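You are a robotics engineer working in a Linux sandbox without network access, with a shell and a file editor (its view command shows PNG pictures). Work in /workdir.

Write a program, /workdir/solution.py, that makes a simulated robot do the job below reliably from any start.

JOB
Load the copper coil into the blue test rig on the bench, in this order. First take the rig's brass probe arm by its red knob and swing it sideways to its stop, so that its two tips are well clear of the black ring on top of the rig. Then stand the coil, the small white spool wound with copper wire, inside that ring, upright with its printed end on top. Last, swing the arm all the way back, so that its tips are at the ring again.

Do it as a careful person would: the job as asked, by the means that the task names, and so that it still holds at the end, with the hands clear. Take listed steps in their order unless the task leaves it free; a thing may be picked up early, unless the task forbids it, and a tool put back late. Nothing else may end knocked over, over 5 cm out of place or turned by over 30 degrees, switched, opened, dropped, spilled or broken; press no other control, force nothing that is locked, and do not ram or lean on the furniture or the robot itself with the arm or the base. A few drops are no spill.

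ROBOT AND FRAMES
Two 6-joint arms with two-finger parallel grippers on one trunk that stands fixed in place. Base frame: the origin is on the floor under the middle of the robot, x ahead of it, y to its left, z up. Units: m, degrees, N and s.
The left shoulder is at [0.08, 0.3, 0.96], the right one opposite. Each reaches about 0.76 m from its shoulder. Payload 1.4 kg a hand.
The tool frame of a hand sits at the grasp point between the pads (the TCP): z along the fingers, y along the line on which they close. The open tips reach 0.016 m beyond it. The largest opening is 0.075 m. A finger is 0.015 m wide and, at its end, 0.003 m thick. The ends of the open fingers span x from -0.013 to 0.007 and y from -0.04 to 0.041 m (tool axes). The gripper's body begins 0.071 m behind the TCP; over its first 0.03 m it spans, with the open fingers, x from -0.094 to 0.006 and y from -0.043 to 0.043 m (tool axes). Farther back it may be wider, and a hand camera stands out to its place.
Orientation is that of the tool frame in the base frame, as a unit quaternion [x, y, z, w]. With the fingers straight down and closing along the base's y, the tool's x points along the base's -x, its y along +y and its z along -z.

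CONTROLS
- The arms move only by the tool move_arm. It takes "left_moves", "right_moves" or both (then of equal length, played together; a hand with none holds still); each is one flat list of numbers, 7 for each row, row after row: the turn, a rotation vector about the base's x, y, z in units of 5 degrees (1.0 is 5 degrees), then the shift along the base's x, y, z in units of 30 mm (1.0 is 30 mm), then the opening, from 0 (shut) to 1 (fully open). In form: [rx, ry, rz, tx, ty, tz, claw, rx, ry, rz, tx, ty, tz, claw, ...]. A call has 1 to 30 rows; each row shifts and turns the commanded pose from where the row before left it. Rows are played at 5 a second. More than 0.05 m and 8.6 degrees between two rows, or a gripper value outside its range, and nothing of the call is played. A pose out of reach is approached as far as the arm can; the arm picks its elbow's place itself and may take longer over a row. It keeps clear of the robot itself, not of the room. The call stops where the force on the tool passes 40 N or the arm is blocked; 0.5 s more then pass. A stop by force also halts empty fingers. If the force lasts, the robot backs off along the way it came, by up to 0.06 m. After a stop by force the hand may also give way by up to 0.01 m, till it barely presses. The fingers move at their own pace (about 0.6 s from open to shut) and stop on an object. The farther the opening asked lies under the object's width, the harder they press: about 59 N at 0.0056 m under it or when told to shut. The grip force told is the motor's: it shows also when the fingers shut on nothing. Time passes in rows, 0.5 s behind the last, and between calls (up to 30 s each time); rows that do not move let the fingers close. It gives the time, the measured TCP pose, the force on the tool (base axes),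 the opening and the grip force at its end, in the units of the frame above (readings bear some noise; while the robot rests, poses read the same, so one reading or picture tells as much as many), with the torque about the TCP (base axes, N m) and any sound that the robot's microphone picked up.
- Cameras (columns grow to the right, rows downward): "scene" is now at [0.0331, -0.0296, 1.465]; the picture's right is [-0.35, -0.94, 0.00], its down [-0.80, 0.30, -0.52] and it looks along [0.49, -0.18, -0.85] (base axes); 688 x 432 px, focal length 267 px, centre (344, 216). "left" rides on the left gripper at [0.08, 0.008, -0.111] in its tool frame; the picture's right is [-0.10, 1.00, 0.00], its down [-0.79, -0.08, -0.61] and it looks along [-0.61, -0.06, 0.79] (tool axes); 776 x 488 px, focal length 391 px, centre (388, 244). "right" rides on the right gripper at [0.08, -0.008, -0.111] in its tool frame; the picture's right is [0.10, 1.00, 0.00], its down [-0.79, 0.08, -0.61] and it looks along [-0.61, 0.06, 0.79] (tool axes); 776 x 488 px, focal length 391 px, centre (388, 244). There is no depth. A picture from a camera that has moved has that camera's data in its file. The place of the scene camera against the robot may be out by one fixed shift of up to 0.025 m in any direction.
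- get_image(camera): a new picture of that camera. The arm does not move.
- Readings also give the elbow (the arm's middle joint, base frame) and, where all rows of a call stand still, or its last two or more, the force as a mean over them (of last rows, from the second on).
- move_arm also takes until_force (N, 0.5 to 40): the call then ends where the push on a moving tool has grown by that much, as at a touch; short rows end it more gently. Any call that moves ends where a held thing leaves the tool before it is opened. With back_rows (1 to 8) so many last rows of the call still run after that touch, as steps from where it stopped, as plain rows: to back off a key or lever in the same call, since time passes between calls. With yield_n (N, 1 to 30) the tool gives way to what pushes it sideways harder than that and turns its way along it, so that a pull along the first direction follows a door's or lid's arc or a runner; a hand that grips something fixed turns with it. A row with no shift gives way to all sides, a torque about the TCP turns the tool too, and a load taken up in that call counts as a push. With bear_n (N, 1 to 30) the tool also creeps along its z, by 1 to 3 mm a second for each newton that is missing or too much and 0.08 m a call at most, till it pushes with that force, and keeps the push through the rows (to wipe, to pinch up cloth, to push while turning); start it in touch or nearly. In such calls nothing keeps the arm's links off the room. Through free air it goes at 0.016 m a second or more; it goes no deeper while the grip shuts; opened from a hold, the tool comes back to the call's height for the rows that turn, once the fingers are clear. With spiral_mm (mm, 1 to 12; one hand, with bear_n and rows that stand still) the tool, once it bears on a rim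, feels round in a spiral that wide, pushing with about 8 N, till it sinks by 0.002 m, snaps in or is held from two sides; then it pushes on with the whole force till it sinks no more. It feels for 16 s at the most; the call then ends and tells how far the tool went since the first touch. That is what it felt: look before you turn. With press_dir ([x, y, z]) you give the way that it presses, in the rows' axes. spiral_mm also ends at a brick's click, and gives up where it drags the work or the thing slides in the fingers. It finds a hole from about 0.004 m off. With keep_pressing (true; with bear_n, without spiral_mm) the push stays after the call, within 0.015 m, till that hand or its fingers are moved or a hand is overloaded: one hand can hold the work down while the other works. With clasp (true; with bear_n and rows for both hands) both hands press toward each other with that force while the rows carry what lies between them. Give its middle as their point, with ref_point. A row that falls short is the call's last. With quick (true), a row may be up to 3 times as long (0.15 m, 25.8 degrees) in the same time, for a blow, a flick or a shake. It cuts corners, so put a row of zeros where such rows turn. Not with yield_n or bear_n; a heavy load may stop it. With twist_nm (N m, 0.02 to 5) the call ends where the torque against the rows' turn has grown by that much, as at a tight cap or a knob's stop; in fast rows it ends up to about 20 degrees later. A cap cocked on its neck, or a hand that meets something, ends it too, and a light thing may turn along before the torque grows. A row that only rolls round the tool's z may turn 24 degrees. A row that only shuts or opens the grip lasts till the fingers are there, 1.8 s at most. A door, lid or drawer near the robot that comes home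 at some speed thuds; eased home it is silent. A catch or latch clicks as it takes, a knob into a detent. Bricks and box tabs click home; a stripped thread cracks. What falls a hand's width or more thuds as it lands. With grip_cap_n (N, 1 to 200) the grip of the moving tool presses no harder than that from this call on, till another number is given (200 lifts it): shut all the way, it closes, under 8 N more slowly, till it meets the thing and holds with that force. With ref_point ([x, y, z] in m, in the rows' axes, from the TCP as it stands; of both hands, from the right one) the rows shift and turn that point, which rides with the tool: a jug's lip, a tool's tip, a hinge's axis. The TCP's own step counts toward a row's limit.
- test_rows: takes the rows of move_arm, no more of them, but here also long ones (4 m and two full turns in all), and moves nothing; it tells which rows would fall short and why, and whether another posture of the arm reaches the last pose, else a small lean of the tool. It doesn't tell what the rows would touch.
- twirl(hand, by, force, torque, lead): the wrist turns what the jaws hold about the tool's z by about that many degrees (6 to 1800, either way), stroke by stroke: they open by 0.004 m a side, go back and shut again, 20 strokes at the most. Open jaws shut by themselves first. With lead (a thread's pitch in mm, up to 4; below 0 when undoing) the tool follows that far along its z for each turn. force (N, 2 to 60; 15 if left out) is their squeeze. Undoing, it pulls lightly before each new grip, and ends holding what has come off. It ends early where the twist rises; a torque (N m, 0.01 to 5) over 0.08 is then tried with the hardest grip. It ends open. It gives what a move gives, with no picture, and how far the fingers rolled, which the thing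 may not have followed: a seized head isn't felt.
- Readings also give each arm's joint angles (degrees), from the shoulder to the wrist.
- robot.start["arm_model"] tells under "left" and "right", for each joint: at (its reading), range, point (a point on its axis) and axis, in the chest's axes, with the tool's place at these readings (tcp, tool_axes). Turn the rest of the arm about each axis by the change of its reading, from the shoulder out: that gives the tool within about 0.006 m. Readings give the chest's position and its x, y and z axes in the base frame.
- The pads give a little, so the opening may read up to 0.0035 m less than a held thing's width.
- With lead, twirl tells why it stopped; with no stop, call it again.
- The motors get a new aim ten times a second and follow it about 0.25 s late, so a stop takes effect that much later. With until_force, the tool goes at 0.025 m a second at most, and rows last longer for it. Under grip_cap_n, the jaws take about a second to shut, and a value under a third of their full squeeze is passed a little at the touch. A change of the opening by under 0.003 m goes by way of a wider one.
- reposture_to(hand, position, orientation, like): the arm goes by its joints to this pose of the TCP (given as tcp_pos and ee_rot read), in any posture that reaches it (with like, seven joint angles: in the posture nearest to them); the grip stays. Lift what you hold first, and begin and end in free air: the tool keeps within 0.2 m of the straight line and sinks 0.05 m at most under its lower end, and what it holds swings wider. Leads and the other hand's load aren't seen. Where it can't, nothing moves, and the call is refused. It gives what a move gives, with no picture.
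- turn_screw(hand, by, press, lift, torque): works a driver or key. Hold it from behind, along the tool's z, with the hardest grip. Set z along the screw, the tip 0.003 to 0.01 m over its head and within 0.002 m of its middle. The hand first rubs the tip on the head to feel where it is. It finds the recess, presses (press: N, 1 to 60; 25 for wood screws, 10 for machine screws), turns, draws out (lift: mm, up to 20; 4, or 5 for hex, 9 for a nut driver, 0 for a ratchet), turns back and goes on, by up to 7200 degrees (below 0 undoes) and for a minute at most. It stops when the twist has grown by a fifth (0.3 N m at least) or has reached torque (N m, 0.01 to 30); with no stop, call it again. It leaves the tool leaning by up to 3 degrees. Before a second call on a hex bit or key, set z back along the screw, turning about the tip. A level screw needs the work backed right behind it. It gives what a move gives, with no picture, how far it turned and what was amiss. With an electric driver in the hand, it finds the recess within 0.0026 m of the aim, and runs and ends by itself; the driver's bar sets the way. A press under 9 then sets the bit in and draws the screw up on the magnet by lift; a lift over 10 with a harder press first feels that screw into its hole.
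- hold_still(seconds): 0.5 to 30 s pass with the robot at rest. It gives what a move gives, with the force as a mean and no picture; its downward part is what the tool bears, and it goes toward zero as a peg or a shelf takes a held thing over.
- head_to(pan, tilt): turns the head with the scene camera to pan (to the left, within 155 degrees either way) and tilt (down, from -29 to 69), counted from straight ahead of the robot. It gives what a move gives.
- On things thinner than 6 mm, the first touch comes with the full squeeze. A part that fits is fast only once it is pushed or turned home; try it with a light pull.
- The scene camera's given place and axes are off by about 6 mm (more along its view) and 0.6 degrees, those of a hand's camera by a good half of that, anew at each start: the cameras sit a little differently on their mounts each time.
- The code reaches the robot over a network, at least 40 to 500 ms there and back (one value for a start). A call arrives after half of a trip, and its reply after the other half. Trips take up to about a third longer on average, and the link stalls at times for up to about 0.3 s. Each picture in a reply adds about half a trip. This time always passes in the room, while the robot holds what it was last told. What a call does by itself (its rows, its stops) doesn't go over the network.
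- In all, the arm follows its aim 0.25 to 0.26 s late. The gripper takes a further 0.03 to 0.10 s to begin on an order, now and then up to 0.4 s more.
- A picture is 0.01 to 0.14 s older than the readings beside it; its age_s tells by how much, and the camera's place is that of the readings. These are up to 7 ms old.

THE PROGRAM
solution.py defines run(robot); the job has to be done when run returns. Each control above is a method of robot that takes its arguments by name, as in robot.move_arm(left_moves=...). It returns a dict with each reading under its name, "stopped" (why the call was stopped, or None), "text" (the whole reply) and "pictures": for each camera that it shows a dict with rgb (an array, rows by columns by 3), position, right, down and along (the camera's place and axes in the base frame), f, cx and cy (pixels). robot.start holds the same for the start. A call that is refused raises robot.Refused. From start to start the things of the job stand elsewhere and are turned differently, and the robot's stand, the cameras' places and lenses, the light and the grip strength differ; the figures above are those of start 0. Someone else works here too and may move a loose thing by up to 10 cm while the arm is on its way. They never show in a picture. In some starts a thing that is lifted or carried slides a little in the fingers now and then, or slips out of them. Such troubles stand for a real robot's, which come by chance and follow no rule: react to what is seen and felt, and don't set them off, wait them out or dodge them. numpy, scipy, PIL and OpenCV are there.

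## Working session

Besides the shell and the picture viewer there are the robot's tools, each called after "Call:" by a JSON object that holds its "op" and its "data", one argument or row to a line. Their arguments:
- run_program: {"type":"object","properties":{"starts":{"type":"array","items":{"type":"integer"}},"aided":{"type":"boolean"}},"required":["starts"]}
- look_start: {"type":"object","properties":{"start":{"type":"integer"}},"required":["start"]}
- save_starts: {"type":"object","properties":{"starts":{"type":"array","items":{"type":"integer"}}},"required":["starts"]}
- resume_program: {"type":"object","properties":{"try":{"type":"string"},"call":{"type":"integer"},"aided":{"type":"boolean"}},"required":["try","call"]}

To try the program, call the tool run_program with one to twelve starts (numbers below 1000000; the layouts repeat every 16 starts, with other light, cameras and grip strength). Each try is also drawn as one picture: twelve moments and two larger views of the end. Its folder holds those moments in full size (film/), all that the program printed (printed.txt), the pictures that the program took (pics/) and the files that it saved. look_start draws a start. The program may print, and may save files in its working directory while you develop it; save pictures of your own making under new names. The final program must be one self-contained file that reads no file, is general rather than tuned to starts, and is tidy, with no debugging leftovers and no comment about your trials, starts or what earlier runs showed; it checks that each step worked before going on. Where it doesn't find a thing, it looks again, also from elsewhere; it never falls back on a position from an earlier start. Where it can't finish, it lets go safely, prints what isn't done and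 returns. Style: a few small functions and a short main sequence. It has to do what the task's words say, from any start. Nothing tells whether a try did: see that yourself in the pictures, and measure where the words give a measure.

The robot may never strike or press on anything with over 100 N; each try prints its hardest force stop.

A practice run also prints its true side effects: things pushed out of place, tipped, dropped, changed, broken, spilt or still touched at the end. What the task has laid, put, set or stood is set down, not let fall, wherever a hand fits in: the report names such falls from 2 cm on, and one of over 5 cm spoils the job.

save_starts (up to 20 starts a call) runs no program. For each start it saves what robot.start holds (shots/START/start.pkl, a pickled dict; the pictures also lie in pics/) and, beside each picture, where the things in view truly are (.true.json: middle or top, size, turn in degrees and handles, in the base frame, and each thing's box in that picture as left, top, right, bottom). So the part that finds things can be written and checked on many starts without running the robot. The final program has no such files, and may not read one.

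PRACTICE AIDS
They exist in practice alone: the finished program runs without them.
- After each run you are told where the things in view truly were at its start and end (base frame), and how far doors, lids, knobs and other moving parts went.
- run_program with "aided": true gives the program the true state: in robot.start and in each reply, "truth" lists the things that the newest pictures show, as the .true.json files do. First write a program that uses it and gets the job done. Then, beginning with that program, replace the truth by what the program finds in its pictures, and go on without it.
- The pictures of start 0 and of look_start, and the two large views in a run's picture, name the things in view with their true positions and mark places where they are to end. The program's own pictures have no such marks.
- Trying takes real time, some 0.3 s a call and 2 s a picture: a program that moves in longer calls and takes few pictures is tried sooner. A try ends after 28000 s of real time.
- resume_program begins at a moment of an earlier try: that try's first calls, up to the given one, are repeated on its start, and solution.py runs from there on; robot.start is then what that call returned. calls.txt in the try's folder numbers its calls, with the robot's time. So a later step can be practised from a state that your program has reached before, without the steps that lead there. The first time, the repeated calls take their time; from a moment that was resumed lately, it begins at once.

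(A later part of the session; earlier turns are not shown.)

Call:
{"op": "run_program", "data": {
  "starts": [2,3,5,6,7,8,9,11],
  "aided": true
}}

```text
start 2: the program ran to its end; ended at 117 s after 90 calls; force stops 0; side effects: none; picture: runs/009_start2/film.png
truly, at the start (base frame, m): driver test rig contact arm middle [0.577, -0.15, 0.969], turned to 60.0 degrees (shut 0.0, open 60.0); inductor coil middle [0.444, 0.003, 0.874], turned -117.0 degrees; driver test rig cradle top [0.6, 0.0, 0.935], turned -90.0 degrees; capacitor middle [0.38, 0.26, 0.874], turned -90.0 degrees; capacitor middle [0.38, 0.355, 0.872], turned -90.0 degrees; power resistor middle [0.38, 0.45, 0.867], turned -90.0 degrees; coil winder crank middle [0.39, -0.515, 0.956], turned to 0.0 degrees (shut 0.0, open 360.0); woofer middle [0.44, -0.26, 0.895], turned -90.0 degrees; coil winder chuck middle [0.485, -0.49, 0.995], turned to 0.0 degrees (shut 0.0, open 360.0); component meter power switch middle [0.558, 0.322, 0.895], turned to -25.0 degrees (shut -25.0, open 25.0); component meter range dial middle [0.56, 0.38, 0.9], turned to 0.0 degrees (shut 0.0, open 120.0); driver test rig power switch middle [0.468, -0.11, 0.888], turned to -25.0 degrees (shut -25.0, open 25.0); sleeved lead middle [0.38, 0.609, 0.865], turned -90.0 degrees; sleeved lead middle [0.42, 0.609, 0.865], turned -90.0 degrees; driver test rig sweep button middle [0.471, -0.07, 0.893], slid to -0.0 (shut 0.0, open 0.004); woofer middle [0.64, -0.26, 0.895], turned -90.0 degrees
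truly, at the end (base frame, m): driver test rig contact arm middle [0.577, -0.15, 0.969], turned to 60.0 degrees (shut 0.0, open 60.0); inductor coil middle [0.6, 0.002, 0.949], turned -163.0 degrees; driver test rig cradle top [0.6, 0.0, 0.935], turned -90.0 degrees; coil winder crank middle [0.39, -0.515, 0.956], turned to 0.0 degrees (shut 0.0, open 360.0); coil winder chuck middle [0.485, -0.49, 0.995], turned to 0.0 degrees (shut 0.0, open 360.0); coil winder reset button middle [0.421, -0.435, 0.89], slid to -0.0 (shut 0.0, open 0.004); woofer middle [0.44, -0.26, 0.895], turned -90.0 degrees; capacitor middle [0.38, 0.355, 0.872], turned -90.0 degrees; capacitor middle [0.38, 0.26, 0.874], turned -90.0 degrees; power resistor middle [0.38, 0.45, 0.867], turned -90.0 degrees; component meter range dial middle [0.56, 0.38, 0.9], turned to 0.0 degrees (shut 0.0, open 120.0); component meter power switch middle [0.558, 0.322, 0.895], turned to -25.0 degrees (shut -25.0, open 25.0); driver test rig power switch middle [0.468, -0.11, 0.888], turned to -25.0 degrees (shut -25.0, open 25.0); sleeved lead middle [0.38, 0.609, 0.865], turned -90.0 degrees; coil winder supply spool middle [0.65, -0.49, 0.943], turned to 0.0 degrees (shut 0.0, open 360.0); sleeved lead middle [0.42, 0.609, 0.865], turned -90.0 degrees
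truly, parts that move: driver test rig contact arm turns from 0 (shut) to 60 (open) degrees: 60 at the start, -0 to 60 on the way, 60 at the end; coil winder crank turns from 0 (shut) to 360 (open) degrees: 0 at the start, 0 to 0 on the way, 0 at the end; coil winder chuck turns from 0 (shut) to 360 (open) degrees: 0 at the start, 0 to 0 on the way, 0 at the end; component meter power switch turns from -25 (shut) to 25 (open) degrees: -25 at the start, -25 to -25 on the way, -25 at the end; component meter range dial turns from 0 (shut) to 120 (open) degrees: 0 at the start, 0 to 0 on the way, 0 at the end; driver test rig power switch turns from -25 (shut) to 25 (open) degrees: -25 at the start, -25 to -25 on the way, -25 at the end; driver test rig sweep button slides from 0 (shut) to 4 (open) mm: -0 at the start, -0 to -0 on the way, -0 at the end; coil winder supply spool turns from 0 (shut) to 360 (open) degrees: 0 at the start, 0 to 0 on the way, 0 at the end
Trying again: the hand camera does not see the coil.

start 3: the program ran to its end; ended at 106 s after 82 calls; force stops 0; side effects: none; picture: runs/009_start3/film.png
truly, at the start (base frame, m): driver test rig contact arm middle [0.577, -0.15, 0.969], turned to 60.0 degrees (shut 0.0, open 60.0); inductor coil middle [0.394, -0.046, 0.874], turned -31.0 degrees; driver test rig cradle top [0.6, 0.0, 0.935], turned -90.0 degrees; capacitor middle [0.38, 0.26, 0.874], turned -90.0 degrees; capacitor middle [0.38, 0.355, 0.872], turned -90.0 degrees; power resistor middle [0.38, 0.45, 0.867], turned -90.0 degrees; coil winder crank middle [0.39, -0.515, 0.956], turned to 0.0 degrees (shut 0.0, open 360.0); woofer middle [0.44, -0.26, 0.895], turned -90.0 degrees; coil winder chuck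 middle [0.485, -0.49, 0.995], turned to 0.0 degrees (shut 0.0, open 360.0); component meter power switch middle [0.558, 0.322, 0.895], turned to -25.0 degrees (shut -25.0, open 25.0); sleeved lead middle [0.38, 0.609, 0.865], turned -90.0 degrees; driver test rig power switch middle [0.468, -0.11, 0.888], turned to -25.0 degrees (shut -25.0, open 25.0); sleeved lead middle [0.42, 0.609, 0.865], turned -90.0 degrees; driver test rig sweep button middle [0.471, -0.07, 0.893], slid to -0.0 (shut 0.0, open 0.004); woofer middle [0.64, -0.26, 0.895], turned -90.0 degrees; coil winder supply spool middle [0.65, -0.49, 0.943], turned to 0.0 degrees (shut 0.0, open 360.0)
truly, at the end (base frame, m): driver test rig contact arm middle [0.577, -0.15, 0.969], turned to 60.0 degrees (shut 0.0, open 60.0); inductor coil middle [0.602, -0.001, 0.949], turned -36.0 degrees; driver test rig cradle top [0.6, 0.0, 0.935], turned -90.0 degrees; coil winder crank middle [0.39, -0.515, 0.956], turned to 0.0 degrees (shut 0.0, open 360.0); coil winder chuck middle [0.485, -0.49, 0.995], turned to 0.0 degrees (shut 0.0, open 360.0); capacitor middle [0.38, 0.355, 0.872], turned -90.0 degrees; coil winder reset button middle [0.421, -0.435, 0.89], slid to -0.0 (shut 0.0, open 0.004); woofer middle [0.44, -0.26, 0.895], turned -90.0 degrees; capacitor middle [0.38, 0.26, 0.874], turned -90.0 degrees; power resistor middle [0.38, 0.45, 0.867], turned -90.0 degrees; component meter range dial middle [0.56, 0.38, 0.9], turned to 0.0 degrees (shut 0.0, open 120.0); component meter power switch middle [0.558, 0.322, 0.895], turned to -25.0 degrees (shut -25.0, open 25.0); sleeved lead middle [0.38, 0.609, 0.865], turned -90.0 degrees; driver test rig power switch middle [0.468, -0.11, 0.888],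 turned to -25.0 degrees (shut -25.0, open 25.0); sleeved lead middle [0.42, 0.609, 0.865], turned -90.0 degrees; woofer middle [0.64, -0.26, 0.895], turned -90.0 degrees
truly, parts that move: driver test rig contact arm turns from 0 (shut) to 60 (open) degrees: 60 at the start, 0 to 60 on the way, 60 at the end; coil winder crank turns from 0 (shut) to 360 (open) degrees: 0 at the start, 0 to 0 on the way, 0 at the end; coil winder chuck turns from 0 (shut) to 360 (open) degrees: 0 at the start, 0 to 0 on the way, 0 at the end; component meter power switch turns from -25 (shut) to 25 (open) degrees: -25 at the start, -25 to -25 on the way, -25 at the end; driver test rig power switch turns from -25 (shut) to 25 (open) degrees: -25 at the start, -25 to -25 on the way, -25 at the end; driver test rig sweep button slides from 0 (shut) to 4 (open) mm: -0 at the start, -0 to -0 on the way, -0 at the end; coil winder supply spool turns from 0 (shut) to 360 (open) degrees: 0 at the start, 0 to 0 on the way, 0 at the end; component meter range dial turns from 0 (shut) to 120 (open) degrees: 0 at the start, 0 to 0 on the way, 0 at the end

start 5: the program ran to its end; ended at 193 s after 130 calls; force stops 0; side effects: none; picture: runs/009_start5/film.png
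truly, at the start (base frame, m): driver test rig contact arm middle [0.527, -0.2, 0.969], turned to 60.0 degrees (shut 0.0, open 60.0); inductor coil middle [0.372, -0.039, 0.874], turned 32.0 degrees; driver test rig cradle top [0.55, -0.05, 0.935], turned -90.0 degrees; capacitor middle [0.33, 0.305, 0.872], turned -90.0 degrees; component meter power switch middle [0.508, 0.272, 0.895], turned to -25.0 degrees (shut -25.0, open 25.0); capacitor middle [0.33, 0.21, 0.874], turned -90.0 degrees; power resistor middle [0.33, 0.4, 0.867], turned -90.0 degrees; coil winder crank middle [0.34, -0.565, 0.956], turned to 0.0 degrees (shut 0.0, open 360.0); coil winder reset button middle [0.371, -0.485, 0.89], slid to -0.0 (shut 0.0, open 0.004); coil winder chuck middle [0.435, -0.54, 0.995], turned to 0.0 degrees (shut 0.0, open 360.0); sleeved lead middle [0.37, 0.559, 0.865], turned -90.0 degrees; woofer middle [0.39, -0.31, 0.895], turned -90.0 degrees; sleeved lead middle [0.33, 0.559, 0.865], turned -90.0 degrees; jack drawer middle [0.454, 0.57, 0.73], slid to 0.0 (shut 0.0, open 0.38); component meter cord middle [0.746, 0.297, 0.869]; coil winder supply spool middle [0.6, -0.54, 0.943], turned to 0.0 degrees (shut 0.0, open 360.0)
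truly, at the end (base frame, m): driver test rig contact arm middle [0.504, -0.16, 0.969], turned to -0.0 degrees (shut 0.0, open 60.0); inductor coil middle [0.372, -0.039, 0.874], turned 32.0 degrees; driver test rig cradle top [0.55, -0.05, 0.935], turned -90.0 degrees; coil winder chuck middle [0.435, -0.54, 0.995], turned to 0.0 degrees (shut 0.0, open 360.0); woofer middle [0.39, -0.31, 0.895], turned -90.0 degrees; capacitor middle [0.33, 0.305, 0.872], turned -90.0 degrees; power resistor middle [0.33, 0.4, 0.867], turned -90.0 degrees; coil winder crank middle [0.34, -0.565, 0.956], turned to 0.0 degrees (shut 0.0, open 360.0); coil winder reset button middle [0.371, -0.485, 0.89], slid to -0.0 (shut 0.0, open 0.004); component meter range dial middle [0.51, 0.33, 0.9], turned to 0.0 degrees (shut 0.0, open 120.0); capacitor middle [0.33, 0.21, 0.874], turned -90.0 degrees; component meter power switch middle [0.508, 0.272, 0.895], turned to -25.0 degrees (shut -25.0, open 25.0); sleeved lead middle [0.33, 0.559, 0.865], turned -90.0 degrees; sleeved lead middle [0.37, 0.559, 0.865], turned -90.0 degrees; driver test rig power switch middle [0.418, -0.16, 0.888], turned to -25.0 degrees (shut -25.0, open 25.0); woofer middle [0.59, -0.31, 0.895], turned -90.0 degrees
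truly, parts that move: driver test rig contact arm turns from 0 (shut) to 60 (open) degrees: 60 at the start, -0 to 60 on the way, -0 at the end; component meter power switch turns from -25 (shut) to 25 (open) degrees: -25 at the start, -25 to -25 on the way, -25 at the end; coil winder crank turns from 0 (shut) to 360 (open) degrees: 0 at the start, 0 to 0 on the way, 0 at the end; coil winder reset button slides from 0 (shut) to 4 (open) mm: -0 at the start, -0 to -0 on the way, -0 at the end; coil winder chuck turns from 0 (shut) to 360 (open) degrees: 0 at the start, 0 to 0 on the way, 0 at the end; jack drawer slides from 0 (shut) to 380 (open) mm: 0 at the start, 0 to 0 on the way, 0 at the end; coil winder supply spool turns from 0 (shut) to 360 (open) degrees: 0 at the start, 0 to 0 on the way, 0 at the end; driver test rig power switch turns from -25 (shut) to 25 (open) degrees: -25 at the start, -25 to -25 on the way, -25 at the end
Trying again: the fingers missed the knob.
Trying again: the fingers missed the knob.
Trying again: the fingers missed the knob.
Trying again: the coil has moved.
Trying again: the coil has moved.
Trying again: the coil has moved.
Trying again: the coil has moved.
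Gave up: the coil has moved. Not done: stand the coil in the ring, swing the probe arm back.

start 6: the program ran to its end; ended at 171 s after 129 calls; force stops 0; side effects: none; picture: runs/009_start6/film.png
truly, at the start (base frame, m): driver test rig contact arm middle [0.527, -0.2, 0.969], turned to 60.0 degrees (shut 0.0, open 60.0); inductor coil middle [0.38, -0.014, 0.874], turned 105.0 degrees; driver test rig cradle top [0.55, -0.05, 0.935], turned -90.0 degrees; capacitor middle [0.33, 0.305, 0.872], turned -90.0 degrees; coil winder crank middle [0.34, -0.565, 0.956], turned to 0.0 degrees (shut 0.0, open 360.0); capacitor middle [0.33, 0.21, 0.874], turned -90.0 degrees; power resistor middle [0.33, 0.4, 0.867], turned -90.0 degrees; coil winder reset button middle [0.371, -0.485, 0.89], slid to -0.0 (shut 0.0, open 0.004); coil winder chuck middle [0.435, -0.54, 0.995], turned to 0.0 degrees (shut 0.0, open 360.0); component meter range dial middle [0.51, 0.33, 0.9], turned to 0.0 degrees (shut 0.0, open 120.0); component meter power switch middle [0.508, 0.272, 0.895], turned to -25.0 degrees (shut -25.0, open 25.0); woofer middle [0.39, -0.31, 0.895], turned -90.0 degrees; sleeved lead middle [0.33, 0.559, 0.865], turned -90.0 degrees; sleeved lead middle [0.37, 0.559, 0.865], turned -90.0 degrees; driver test rig power switch middle [0.418, -0.16, 0.888], turned to -25.0 degrees (shut -25.0, open 25.0); coil winder supply spool middle [0.6, -0.54, 0.943], turned to 0.0 degrees (shut 0.0, open 360.0)
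truly, at the end (base frame, m): driver test rig contact arm middle [0.527, -0.2, 0.969], turned to 60.0 degrees (shut 0.0, open 60.0); inductor coil middle [0.55, -0.051, 0.949], turned -143.0 degrees; driver test rig cradle top [0.55, -0.05, 0.935], turned -90.0 degrees; woofer middle [0.39, -0.31, 0.895], turned -90.0 degrees; capacitor middle [0.33, 0.305, 0.872], turned -90.0 degrees; power resistor middle [0.33, 0.4, 0.867], turned -90.0 degrees; coil winder chuck middle [0.435, -0.54, 0.995], turned to 0.0 degrees (shut 0.0, open 360.0); coil winder crank middle [0.34, -0.565, 0.956], turned to 0.0 degrees (shut 0.0, open 360.0); coil winder reset button middle [0.371, -0.485, 0.89], slid to -0.0 (shut 0.0, open 0.004); component meter range dial middle [0.51, 0.33, 0.9], turned to 0.0 degrees (shut 0.0, open 120.0); capacitor middle [0.33, 0.21, 0.874], turned -90.0 degrees; component meter power switch middle [0.508, 0.272, 0.895], turned to -25.0 degrees (shut -25.0, open 25.0); sleeved lead middle [0.33, 0.559, 0.865], turned -90.0 degrees; sleeved lead middle [0.37, 0.559, 0.865], turned -90.0 degrees; driver test rig power switch middle [0.418, -0.16, 0.888], turned to -25.0 degrees (shut -25.0, open 25.0); woofer middle [0.59, -0.31, 0.895], turned -90.0 degrees
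truly, parts that move: driver test rig contact arm turns from 0 (shut) to 60 (open) degrees: 60 at the start, -0 to 60 on the way, 60 at the end; coil winder crank turns from 0 (shut) to 360 (open) degrees: 0 at the start, 0 to 0 on the way, 0 at the end; coil winder reset button slides from 0 (shut) to 4 (open) mm: -0 at the start, -0 to -0 on the way, -0 at the end; coil winder chuck turns from 0 (shut) to 360 (open) degrees: 0 at the start, 0 to 0 on the way, 0 at the end; component meter range dial turns from 0 (shut) to 120 (open) degrees: 0 at the start, 0 to 0 on the way, 0 at the end; component meter power switch turns from -25 (shut) to 25 (open) degrees: -25 at the start, -25 to -25 on the way, -25 at the end; driver test rig power switch turns from -25 (shut) to 25 (open) degrees: -25 at the start, -25 to -25 on the way, -25 at the end; coil winder supply spool turns from 0 (shut) to 360 (open) degrees: 0 at the start, 0 to 0 on the way, 0 at the end
Trying again: the right hand was stopped: stopped in row 6 (right hand): the held thing left the tool; the commanded pose is now the measured one.
Trying again: the right hand was stopped: stopped in row 6 (right hand): the held thing left the tool; the commanded pose is now the measured one.
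Trying again: the right hand was stopped: stopped in row 6 (right hand): the held thing left the tool; the commanded pose is now the measured one.

start 7: the program ran to its end; ended at 130 s after 92 calls; force stops 0; side effects: none; picture: runs/009_start7/film.png
truly, at the start (base frame, m): driver test rig contact arm middle [0.577, -0.05, 0.969], turned to 60.0 degrees (shut 0.0, open 60.0); inductor coil middle [0.373, 0.102, 0.874], turned -132.0 degrees; driver test rig cradle top [0.6, 0.1, 0.935], turned -90.0 degrees; capacitor middle [0.38, 0.36, 0.874], turned -90.0 degrees; coil winder crank middle [0.39, -0.415, 0.956], turned to 0.0 degrees (shut 0.0, open 360.0); capacitor middle [0.38, 0.455, 0.872], turned -90.0 degrees; woofer middle [0.44, -0.16, 0.895], turned -90.0 degrees; coil winder chuck middle [0.485, -0.39, 0.995], turned to 0.0 degrees (shut 0.0, open 360.0); power resistor middle [0.38, 0.55, 0.867], turned -90.0 degrees; driver test rig sweep button middle [0.471, 0.03, 0.893], slid to -0.0 (shut 0.0, open 0.004); driver test rig power switch middle [0.468, -0.01, 0.888], turned to -25.0 degrees (shut -25.0, open 25.0); hand tool drawer middle [0.504, 0.08, 0.73], slid to 0.0 (shut 0.0, open 0.38); coil winder supply spool middle [0.65, -0.39, 0.943], turned to 0.0 degrees (shut 0.0, open 360.0); crossover drawer middle [0.504, -0.56, 0.73], slid to 0.0 (shut 0.0, open 0.38); woofer middle [0.64, -0.16, 0.895], turned -90.0 degrees; empty bobbin middle [0.66, -0.53, 0.874], turned 0.0 degrees
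truly, at the end (base frame, m): driver test rig contact arm middle [0.577, -0.05, 0.969], turned to 60.0 degrees (shut 0.0, open 60.0); inductor coil middle [0.602, 0.099, 0.949], turned -160.0 degrees; driver test rig cradle top [0.6, 0.1, 0.935], turned -90.0 degrees; coil winder crank middle [0.39, -0.415, 0.956], turned to 0.0 degrees (shut 0.0, open 360.0); coil winder chuck middle [0.485, -0.39, 0.995], turned to 0.0 degrees (shut 0.0, open 360.0); coil winder reset button middle [0.421, -0.335, 0.89], slid to -0.0 (shut 0.0, open 0.004); capacitor middle [0.38, 0.36, 0.874], turned -90.0 degrees; capacitor middle [0.38, 0.455, 0.872], turned -90.0 degrees; woofer middle [0.44, -0.16, 0.895], turned -90.0 degrees; power resistor middle [0.38, 0.55, 0.867], turned -90.0 degrees; component meter power switch middle [0.558, 0.422, 0.895], turned to -25.0 degrees (shut -25.0, open 25.0); component meter range dial middle [0.56, 0.48, 0.9], turned to 0.0 degrees (shut 0.0, open 120.0); coil winder supply spool middle [0.65, -0.39, 0.943], turned to 0.0 degrees (shut 0.0, open 360.0); empty bobbin middle [0.58, -0.53, 0.874], turned 0.0 degrees; driver test rig sweep button middle [0.471, 0.03, 0.893], slid to -0.0 (shut 0.0, open 0.004); woofer middle [0.64, -0.16, 0.895], turned -90.0 degrees
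truly, parts that move: driver test rig contact arm turns from 0 (shut) to 60 (open) degrees: 60 at the start, -0 to 60 on the way, 60 at the end; coil winder crank turns from 0 (shut) to 360 (open) degrees: 0 at the start, 0 to 0 on the way, 0 at the end; coil winder chuck turns from 0 (shut) to 360 (open) degrees: 0 at the start, 0 to 0 on the way, 0 at the end; driver test rig sweep button slides from 0 (shut) to 4 (open) mm: -0 at the start, -0 to -0 on the way, -0 at the end; driver test rig power switch turns from -25 (shut) to 25 (open) degrees: -25 at the start, -25 to -25 on the way, -25 at the end; hand tool drawer slides from 0 (shut) to 380 (open) mm: 0 at the start, 0 to 0 on the way, 0 at the end; coil winder supply spool turns from 0 (shut) to 360 (open) degrees: 0 at the start, 0 to 0 on the way, 0 at the end; crossover drawer slides from 0 (shut) to 380 (open) mm: 0 at the start, 0 to 0 on the way, 0 at the end
Trying again: the hand camera does not see the coil.

start 8: the program ran to its end; ended at 146 s after 116 calls; force stops 0; side effects: none; picture: runs/009_start8/film.png
truly, at the start (base frame, m): driver test rig contact arm middle [0.577, -0.15, 0.969], turned to 60.0 degrees (shut 0.0, open 60.0); inductor coil middle [0.426, 0.159, 0.874], turned 36.0 degrees; driver test rig cradle top [0.6, 0.0, 0.935], turned -90.0 degrees; capacitor middle [0.38, 0.26, 0.874], turned -90.0 degrees; capacitor middle [0.38, 0.355, 0.872], turned -90.0 degrees; power resistor middle [0.38, 0.45, 0.867], turned -90.0 degrees; coil winder crank middle [0.39, -0.515, 0.956], turned to 0.0 degrees (shut 0.0, open 360.0); woofer middle [0.44, -0.26, 0.895], turned -90.0 degrees; coil winder chuck middle [0.485, -0.49, 0.995], turned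 to 0.0 degrees (shut 0.0, open 360.0); component meter power switch middle [0.558, 0.322, 0.895], turned to -25.0 degrees (shut -25.0, open 25.0); sleeved lead middle [0.38, 0.609, 0.865], turned -90.0 degrees; driver test rig power switch middle [0.468, -0.11, 0.888], turned to -25.0 degrees (shut -25.0, open 25.0); sleeved lead middle [0.42, 0.609, 0.865], turned -90.0 degrees; driver test rig sweep button middle [0.471, -0.07, 0.893], slid to -0.0 (shut 0.0, open 0.004); woofer middle [0.64, -0.26, 0.895], turned -90.0 degrees; coil winder supply spool middle [0.65, -0.49, 0.943], turned to 0.0 degrees (shut 0.0, open 360.0)
truly, at the end (base frame, m): driver test rig contact arm middle [0.577, -0.15, 0.969], turned to 60.0 degrees (shut 0.0, open 60.0); inductor coil middle [0.6, -0.001, 0.949], turned 9.0 degrees; driver test rig cradle top [0.6, 0.0, 0.935], turned -90.0 degrees; coil winder crank middle [0.39, -0.515, 0.956], turned to 0.0 degrees (shut 0.0, open 360.0); capacitor middle [0.38, 0.355, 0.872], turned -90.0 degrees; coil winder chuck middle [0.485, -0.49, 0.995], turned to 0.0 degrees (shut 0.0, open 360.0); capacitor middle [0.38, 0.26, 0.874], turned -90.0 degrees; power resistor middle [0.38, 0.45, 0.867], turned -90.0 degrees; coil winder reset button middle [0.421, -0.435, 0.89], slid to -0.0 (shut 0.0, open 0.004); woofer middle [0.44, -0.26, 0.895], turned -90.0 degrees; component meter range dial middle [0.56, 0.38, 0.9], turned to 0.0 degrees (shut 0.0, open 120.0); component meter power switch middle [0.558, 0.322, 0.895], turned to -25.0 degrees (shut -25.0, open 25.0); sleeved lead middle [0.38, 0.609, 0.865], turned -90.0 degrees; sleeved lead middle [0.42, 0.609, 0.865], turned -90.0 degrees; driver test rig power switch middle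 [0.468, -0.11, 0.888], turned to -25.0 degrees (shut -25.0, open 25.0); coil winder supply spool middle [0.65, -0.49, 0.943], turned to 0.0 degrees (shut 0.0, open 360.0)
truly, parts that move: driver test rig contact arm turns from 0 (shut) to 60 (open) degrees: 60 at the start, -0 to 60 on the way, 60 at the end; coil winder crank turns from 0 (shut) to 360 (open) degrees: 0 at the start, 0 to 0 on the way, 0 at the end; coil winder chuck turns from 0 (shut) to 360 (open) degrees: 0 at the start, 0 to 0 on the way, 0 at the end; component meter power switch turns from -25 (shut) to 25 (open) degrees: -25 at the start, -25 to -25 on the way, -25 at the end; driver test rig power switch turns from -25 (shut) to 25 (open) degrees: -25 at the start, -25 to -25 on the way, -25 at the end; driver test rig sweep button slides from 0 (shut) to 4 (open) mm: -0 at the start, -0 to -0 on the way, -0 at the end; coil winder supply spool turns from 0 (shut) to 360 (open) degrees: 0 at the start, 0 to 0 on the way, 0 at the end; component meter range dial turns from 0 (shut) to 120 (open) degrees: 0 at the start, 0 to 0 on the way, 0 at the end
Trying again: the hand camera does not see the coil.
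Trying again: the coil has moved.
Trying again: the coil has moved.

start 9: the program ran to its end; ended at 174 s after 118 calls; force stops 0; side effects: none; picture: runs/009_start9/film.png
truly, at the start (base frame, m): driver test rig contact arm middle [0.577, -0.2, 0.969], turned to 60.0 degrees (shut 0.0, open 60.0); inductor coil middle [0.36, -0.136, 0.874], turned -141.0 degrees; driver test rig cradle top [0.6, -0.05, 0.935], turned -90.0 degrees; capacitor middle [0.38, 0.305, 0.872], turned -90.0 degrees; capacitor middle [0.38, 0.21, 0.874], turned -90.0 degrees; coil winder crank middle [0.39, -0.565, 0.956], turned to 0.0 degrees (shut 0.0, open 360.0); power resistor middle [0.38, 0.4, 0.867], turned -90.0 degrees; coil winder reset button middle [0.421, -0.485, 0.89], slid to -0.0 (shut 0.0, open 0.004); coil winder chuck middle [0.485, -0.54, 0.995], turned to 0.0 degrees (shut 0.0, open 360.0); woofer middle [0.44, -0.31, 0.895], turned -90.0 degrees; component meter range dial middle [0.56, 0.33, 0.9], turned to 0.0 degrees (shut 0.0, open 120.0); component meter power switch middle [0.558, 0.272, 0.895], turned to -25.0 degrees (shut -25.0, open 25.0); sleeved lead middle [0.38, 0.559, 0.865], turned -90.0 degrees; sleeved lead middle [0.42, 0.559, 0.865], turned -90.0 degrees; driver test rig power switch middle [0.468, -0.16, 0.888], turned to -25.0 degrees (shut -25.0, open 25.0); coil winder supply spool middle [0.65, -0.54, 0.943], turned to 0.0 degrees (shut 0.0, open 360.0)
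truly, at the end (base frame, m): driver test rig contact arm middle [0.577, -0.2, 0.969], turned to 60.0 degrees (shut 0.0, open 60.0); inductor coil middle [0.601, -0.05, 0.949], turned -110.0 degrees; driver test rig cradle top [0.6, -0.05, 0.935], turned -90.0 degrees; woofer middle [0.46, -0.33, 0.895], turned -104.0 degrees; capacitor middle [0.38, 0.305, 0.872], turned -90.0 degrees; power resistor middle [0.38, 0.4, 0.867], turned -90.0 degrees; coil winder chuck middle [0.485, -0.54, 0.995], turned to 0.0 degrees (shut 0.0, open 360.0); coil winder crank middle [0.39, -0.565, 0.956], turned to 0.0 degrees (shut 0.0, open 360.0); coil winder reset button middle [0.421, -0.485, 0.89], slid to -0.0 (shut 0.0, open 0.004); capacitor middle [0.38, 0.21, 0.874], turned -90.0 degrees; component meter range dial middle [0.56, 0.33, 0.9], turned to 0.0 degrees (shut 0.0, open 120.0); sleeved lead middle [0.38, 0.559, 0.865], turned -90.0 degrees; component meter power switch middle [0.558, 0.272, 0.895], turned to -25.0 degrees (shut -25.0, open 25.0); sleeved lead middle [0.42, 0.559, 0.865], turned -90.0 degrees; driver test rig power switch middle [0.468, -0.16, 0.888], turned to -25.0 degrees (shut -25.0, open 25.0); driver test rig sweep button middle [0.471, -0.12, 0.893], slid to -0.0 (shut 0.0, open 0.004)
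truly, parts that move: driver test rig contact arm turns from 0 (shut) to 60 (open) degrees: 60 at the start, -0 to 60 on the way, 60 at the end; coil winder crank turns from 0 (shut) to 360 (open) degrees: 0 at the start, 0 to 0 on the way, 0 at the end; coil winder reset button slides from 0 (shut) to 4 (open) mm: -0 at the start, -0 to -0 on the way, -0 at the end; coil winder chuck turns from 0 (shut) to 360 (open) degrees: 0 at the start, 0 to 0 on the way, 0 at the end; component meter range dial turns from 0 (shut) to 120 (open) degrees: 0 at the start, 0 to 0 on the way, 0 at the end; component meter power switch turns from -25 (shut) to 25 (open) degrees: -25 at the start, -25 to -25 on the way, -25 at the end; driver test rig power switch turns from -25 (shut) to 25 (open) degrees: -25 at the start, -25 to -25 on the way, -25 at the end; coil winder supply spool turns from 0 (shut) to 360 (open) degrees: 0 at the start, 0 to 0 on the way, 0 at the end
Trying again: the hand camera does not see the coil.
Trying again: the hand camera does not see the coil.
Trying again: the right hand does not get to its place.

start 11: the program ran to its end; ended at 147 s after 99 calls; force stops 0; side effects: none; picture: runs/009_start11/film.png
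truly, at the start (base frame, m): driver test rig contact arm middle [0.527, -0.15, 0.969], turned to 60.0 degrees (shut 0.0, open 60.0); inductor coil middle [0.341, -0.109, 0.874], turned 8.0 degrees; driver test rig cradle top [0.55, 0.0, 0.935], turned -90.0 degrees; coil winder crank middle [0.34, -0.515, 0.956], turned to 0.0 degrees (shut 0.0, open 360.0); capacitor middle [0.33, 0.26, 0.874], turned -90.0 degrees; capacitor middle [0.33, 0.355, 0.872], turned -90.0 degrees; coil winder reset button middle [0.371, -0.435, 0.89], slid to -0.0 (shut 0.0, open 0.004); coil winder chuck middle [0.435, -0.49, 0.995], turned to 0.0 degrees (shut 0.0, open 360.0); power resistor middle [0.33, 0.45, 0.867], turned -90.0 degrees; component meter power switch middle [0.508, 0.322, 0.895], turned to -25.0 degrees (shut -25.0, open 25.0); component meter range dial middle [0.51, 0.38, 0.9], turned to 0.0 degrees (shut 0.0, open 120.0); woofer middle [0.39, -0.26, 0.895], turned -90.0 degrees; sleeved lead middle [0.33, 0.609, 0.865], turned -90.0 degrees; sleeved lead middle [0.37, 0.609, 0.865], turned -90.0 degrees; coil winder supply spool middle [0.6, -0.49, 0.943], turned to 0.0 degrees (shut 0.0, open 360.0); driver test rig sweep button middle [0.421, -0.07, 0.893], slid to -0.0 (shut 0.0, open 0.004)
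truly, at the end (base frame, m): driver test rig contact arm middle [0.527, -0.15, 0.969], turned to 60.0 degrees (shut 0.0, open 60.0); inductor coil middle [0.553, 0.0, 0.949], turned 79.0 degrees; driver test rig cradle top [0.55, 0.0, 0.935], turned -90.0 degrees; coil winder chuck middle [0.435, -0.49, 0.995], turned to 0.0 degrees (shut 0.0, open 360.0); coil winder crank middle [0.34, -0.515, 0.956], turned to 0.0 degrees (shut 0.0, open 360.0); capacitor middle [0.33, 0.355, 0.872], turned -90.0 degrees; coil winder reset button middle [0.371, -0.435, 0.89], slid to -0.0 (shut 0.0, open 0.004); woofer middle [0.391, -0.262, 0.895], turned -88.0 degrees; capacitor middle [0.33, 0.26, 0.874], turned -90.0 degrees; power resistor middle [0.33, 0.45, 0.867], turned -90.0 degrees; component meter range dial middle [0.51, 0.38, 0.9], turned to 0.0 degrees (shut 0.0, open 120.0); component meter power switch middle [0.508, 0.322, 0.895], turned to -25.0 degrees (shut -25.0, open 25.0); coil winder supply spool middle [0.6, -0.49, 0.943], turned to 0.0 degrees (shut 0.0, open 360.0); sleeved lead middle [0.33, 0.609, 0.865], turned -90.0 degrees; sleeved lead middle [0.37, 0.609, 0.865], turned -90.0 degrees; woofer middle [0.59, -0.26, 0.895], turned -90.0 degrees
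truly, parts that move: driver test rig contact arm turns from 0 (shut) to 60 (open) degrees: 60 at the start, -0 to 60 on the way, 60 at the end; coil winder crank turns from 0 (shut) to 360 (open) degrees: 0 at the start, 0 to 0 on the way, 0 at the end; coil winder reset button slides from 0 (shut) to 4 (open) mm: -0 at the start, -0 to -0 on the way, -0 at the end; coil winder chuck turns from 0 (shut) to 360 (open) degrees: 0 at the start, 0 to 0 on the way, 0 at the end; component meter power switch turns from -25 (shut) to 25 (open) degrees: -25 at the start, -25 to -25 on the way, -25 at the end; component meter range dial turns from 0 (shut) to 120 (open) degrees: 0 at the start, 0 to 0 on the way, 0 at the end; coil winder supply spool turns from 0 (shut) to 360 (open) degrees: 0 at the start, 0 to 0 on the way, 0 at the end; driver test rig sweep button slides from 0 (shut) to 4 (open) mm: -0 at the start, -0 to -0 on the way, -0 at the end
Trying again: the hand camera does not see the coil.
```

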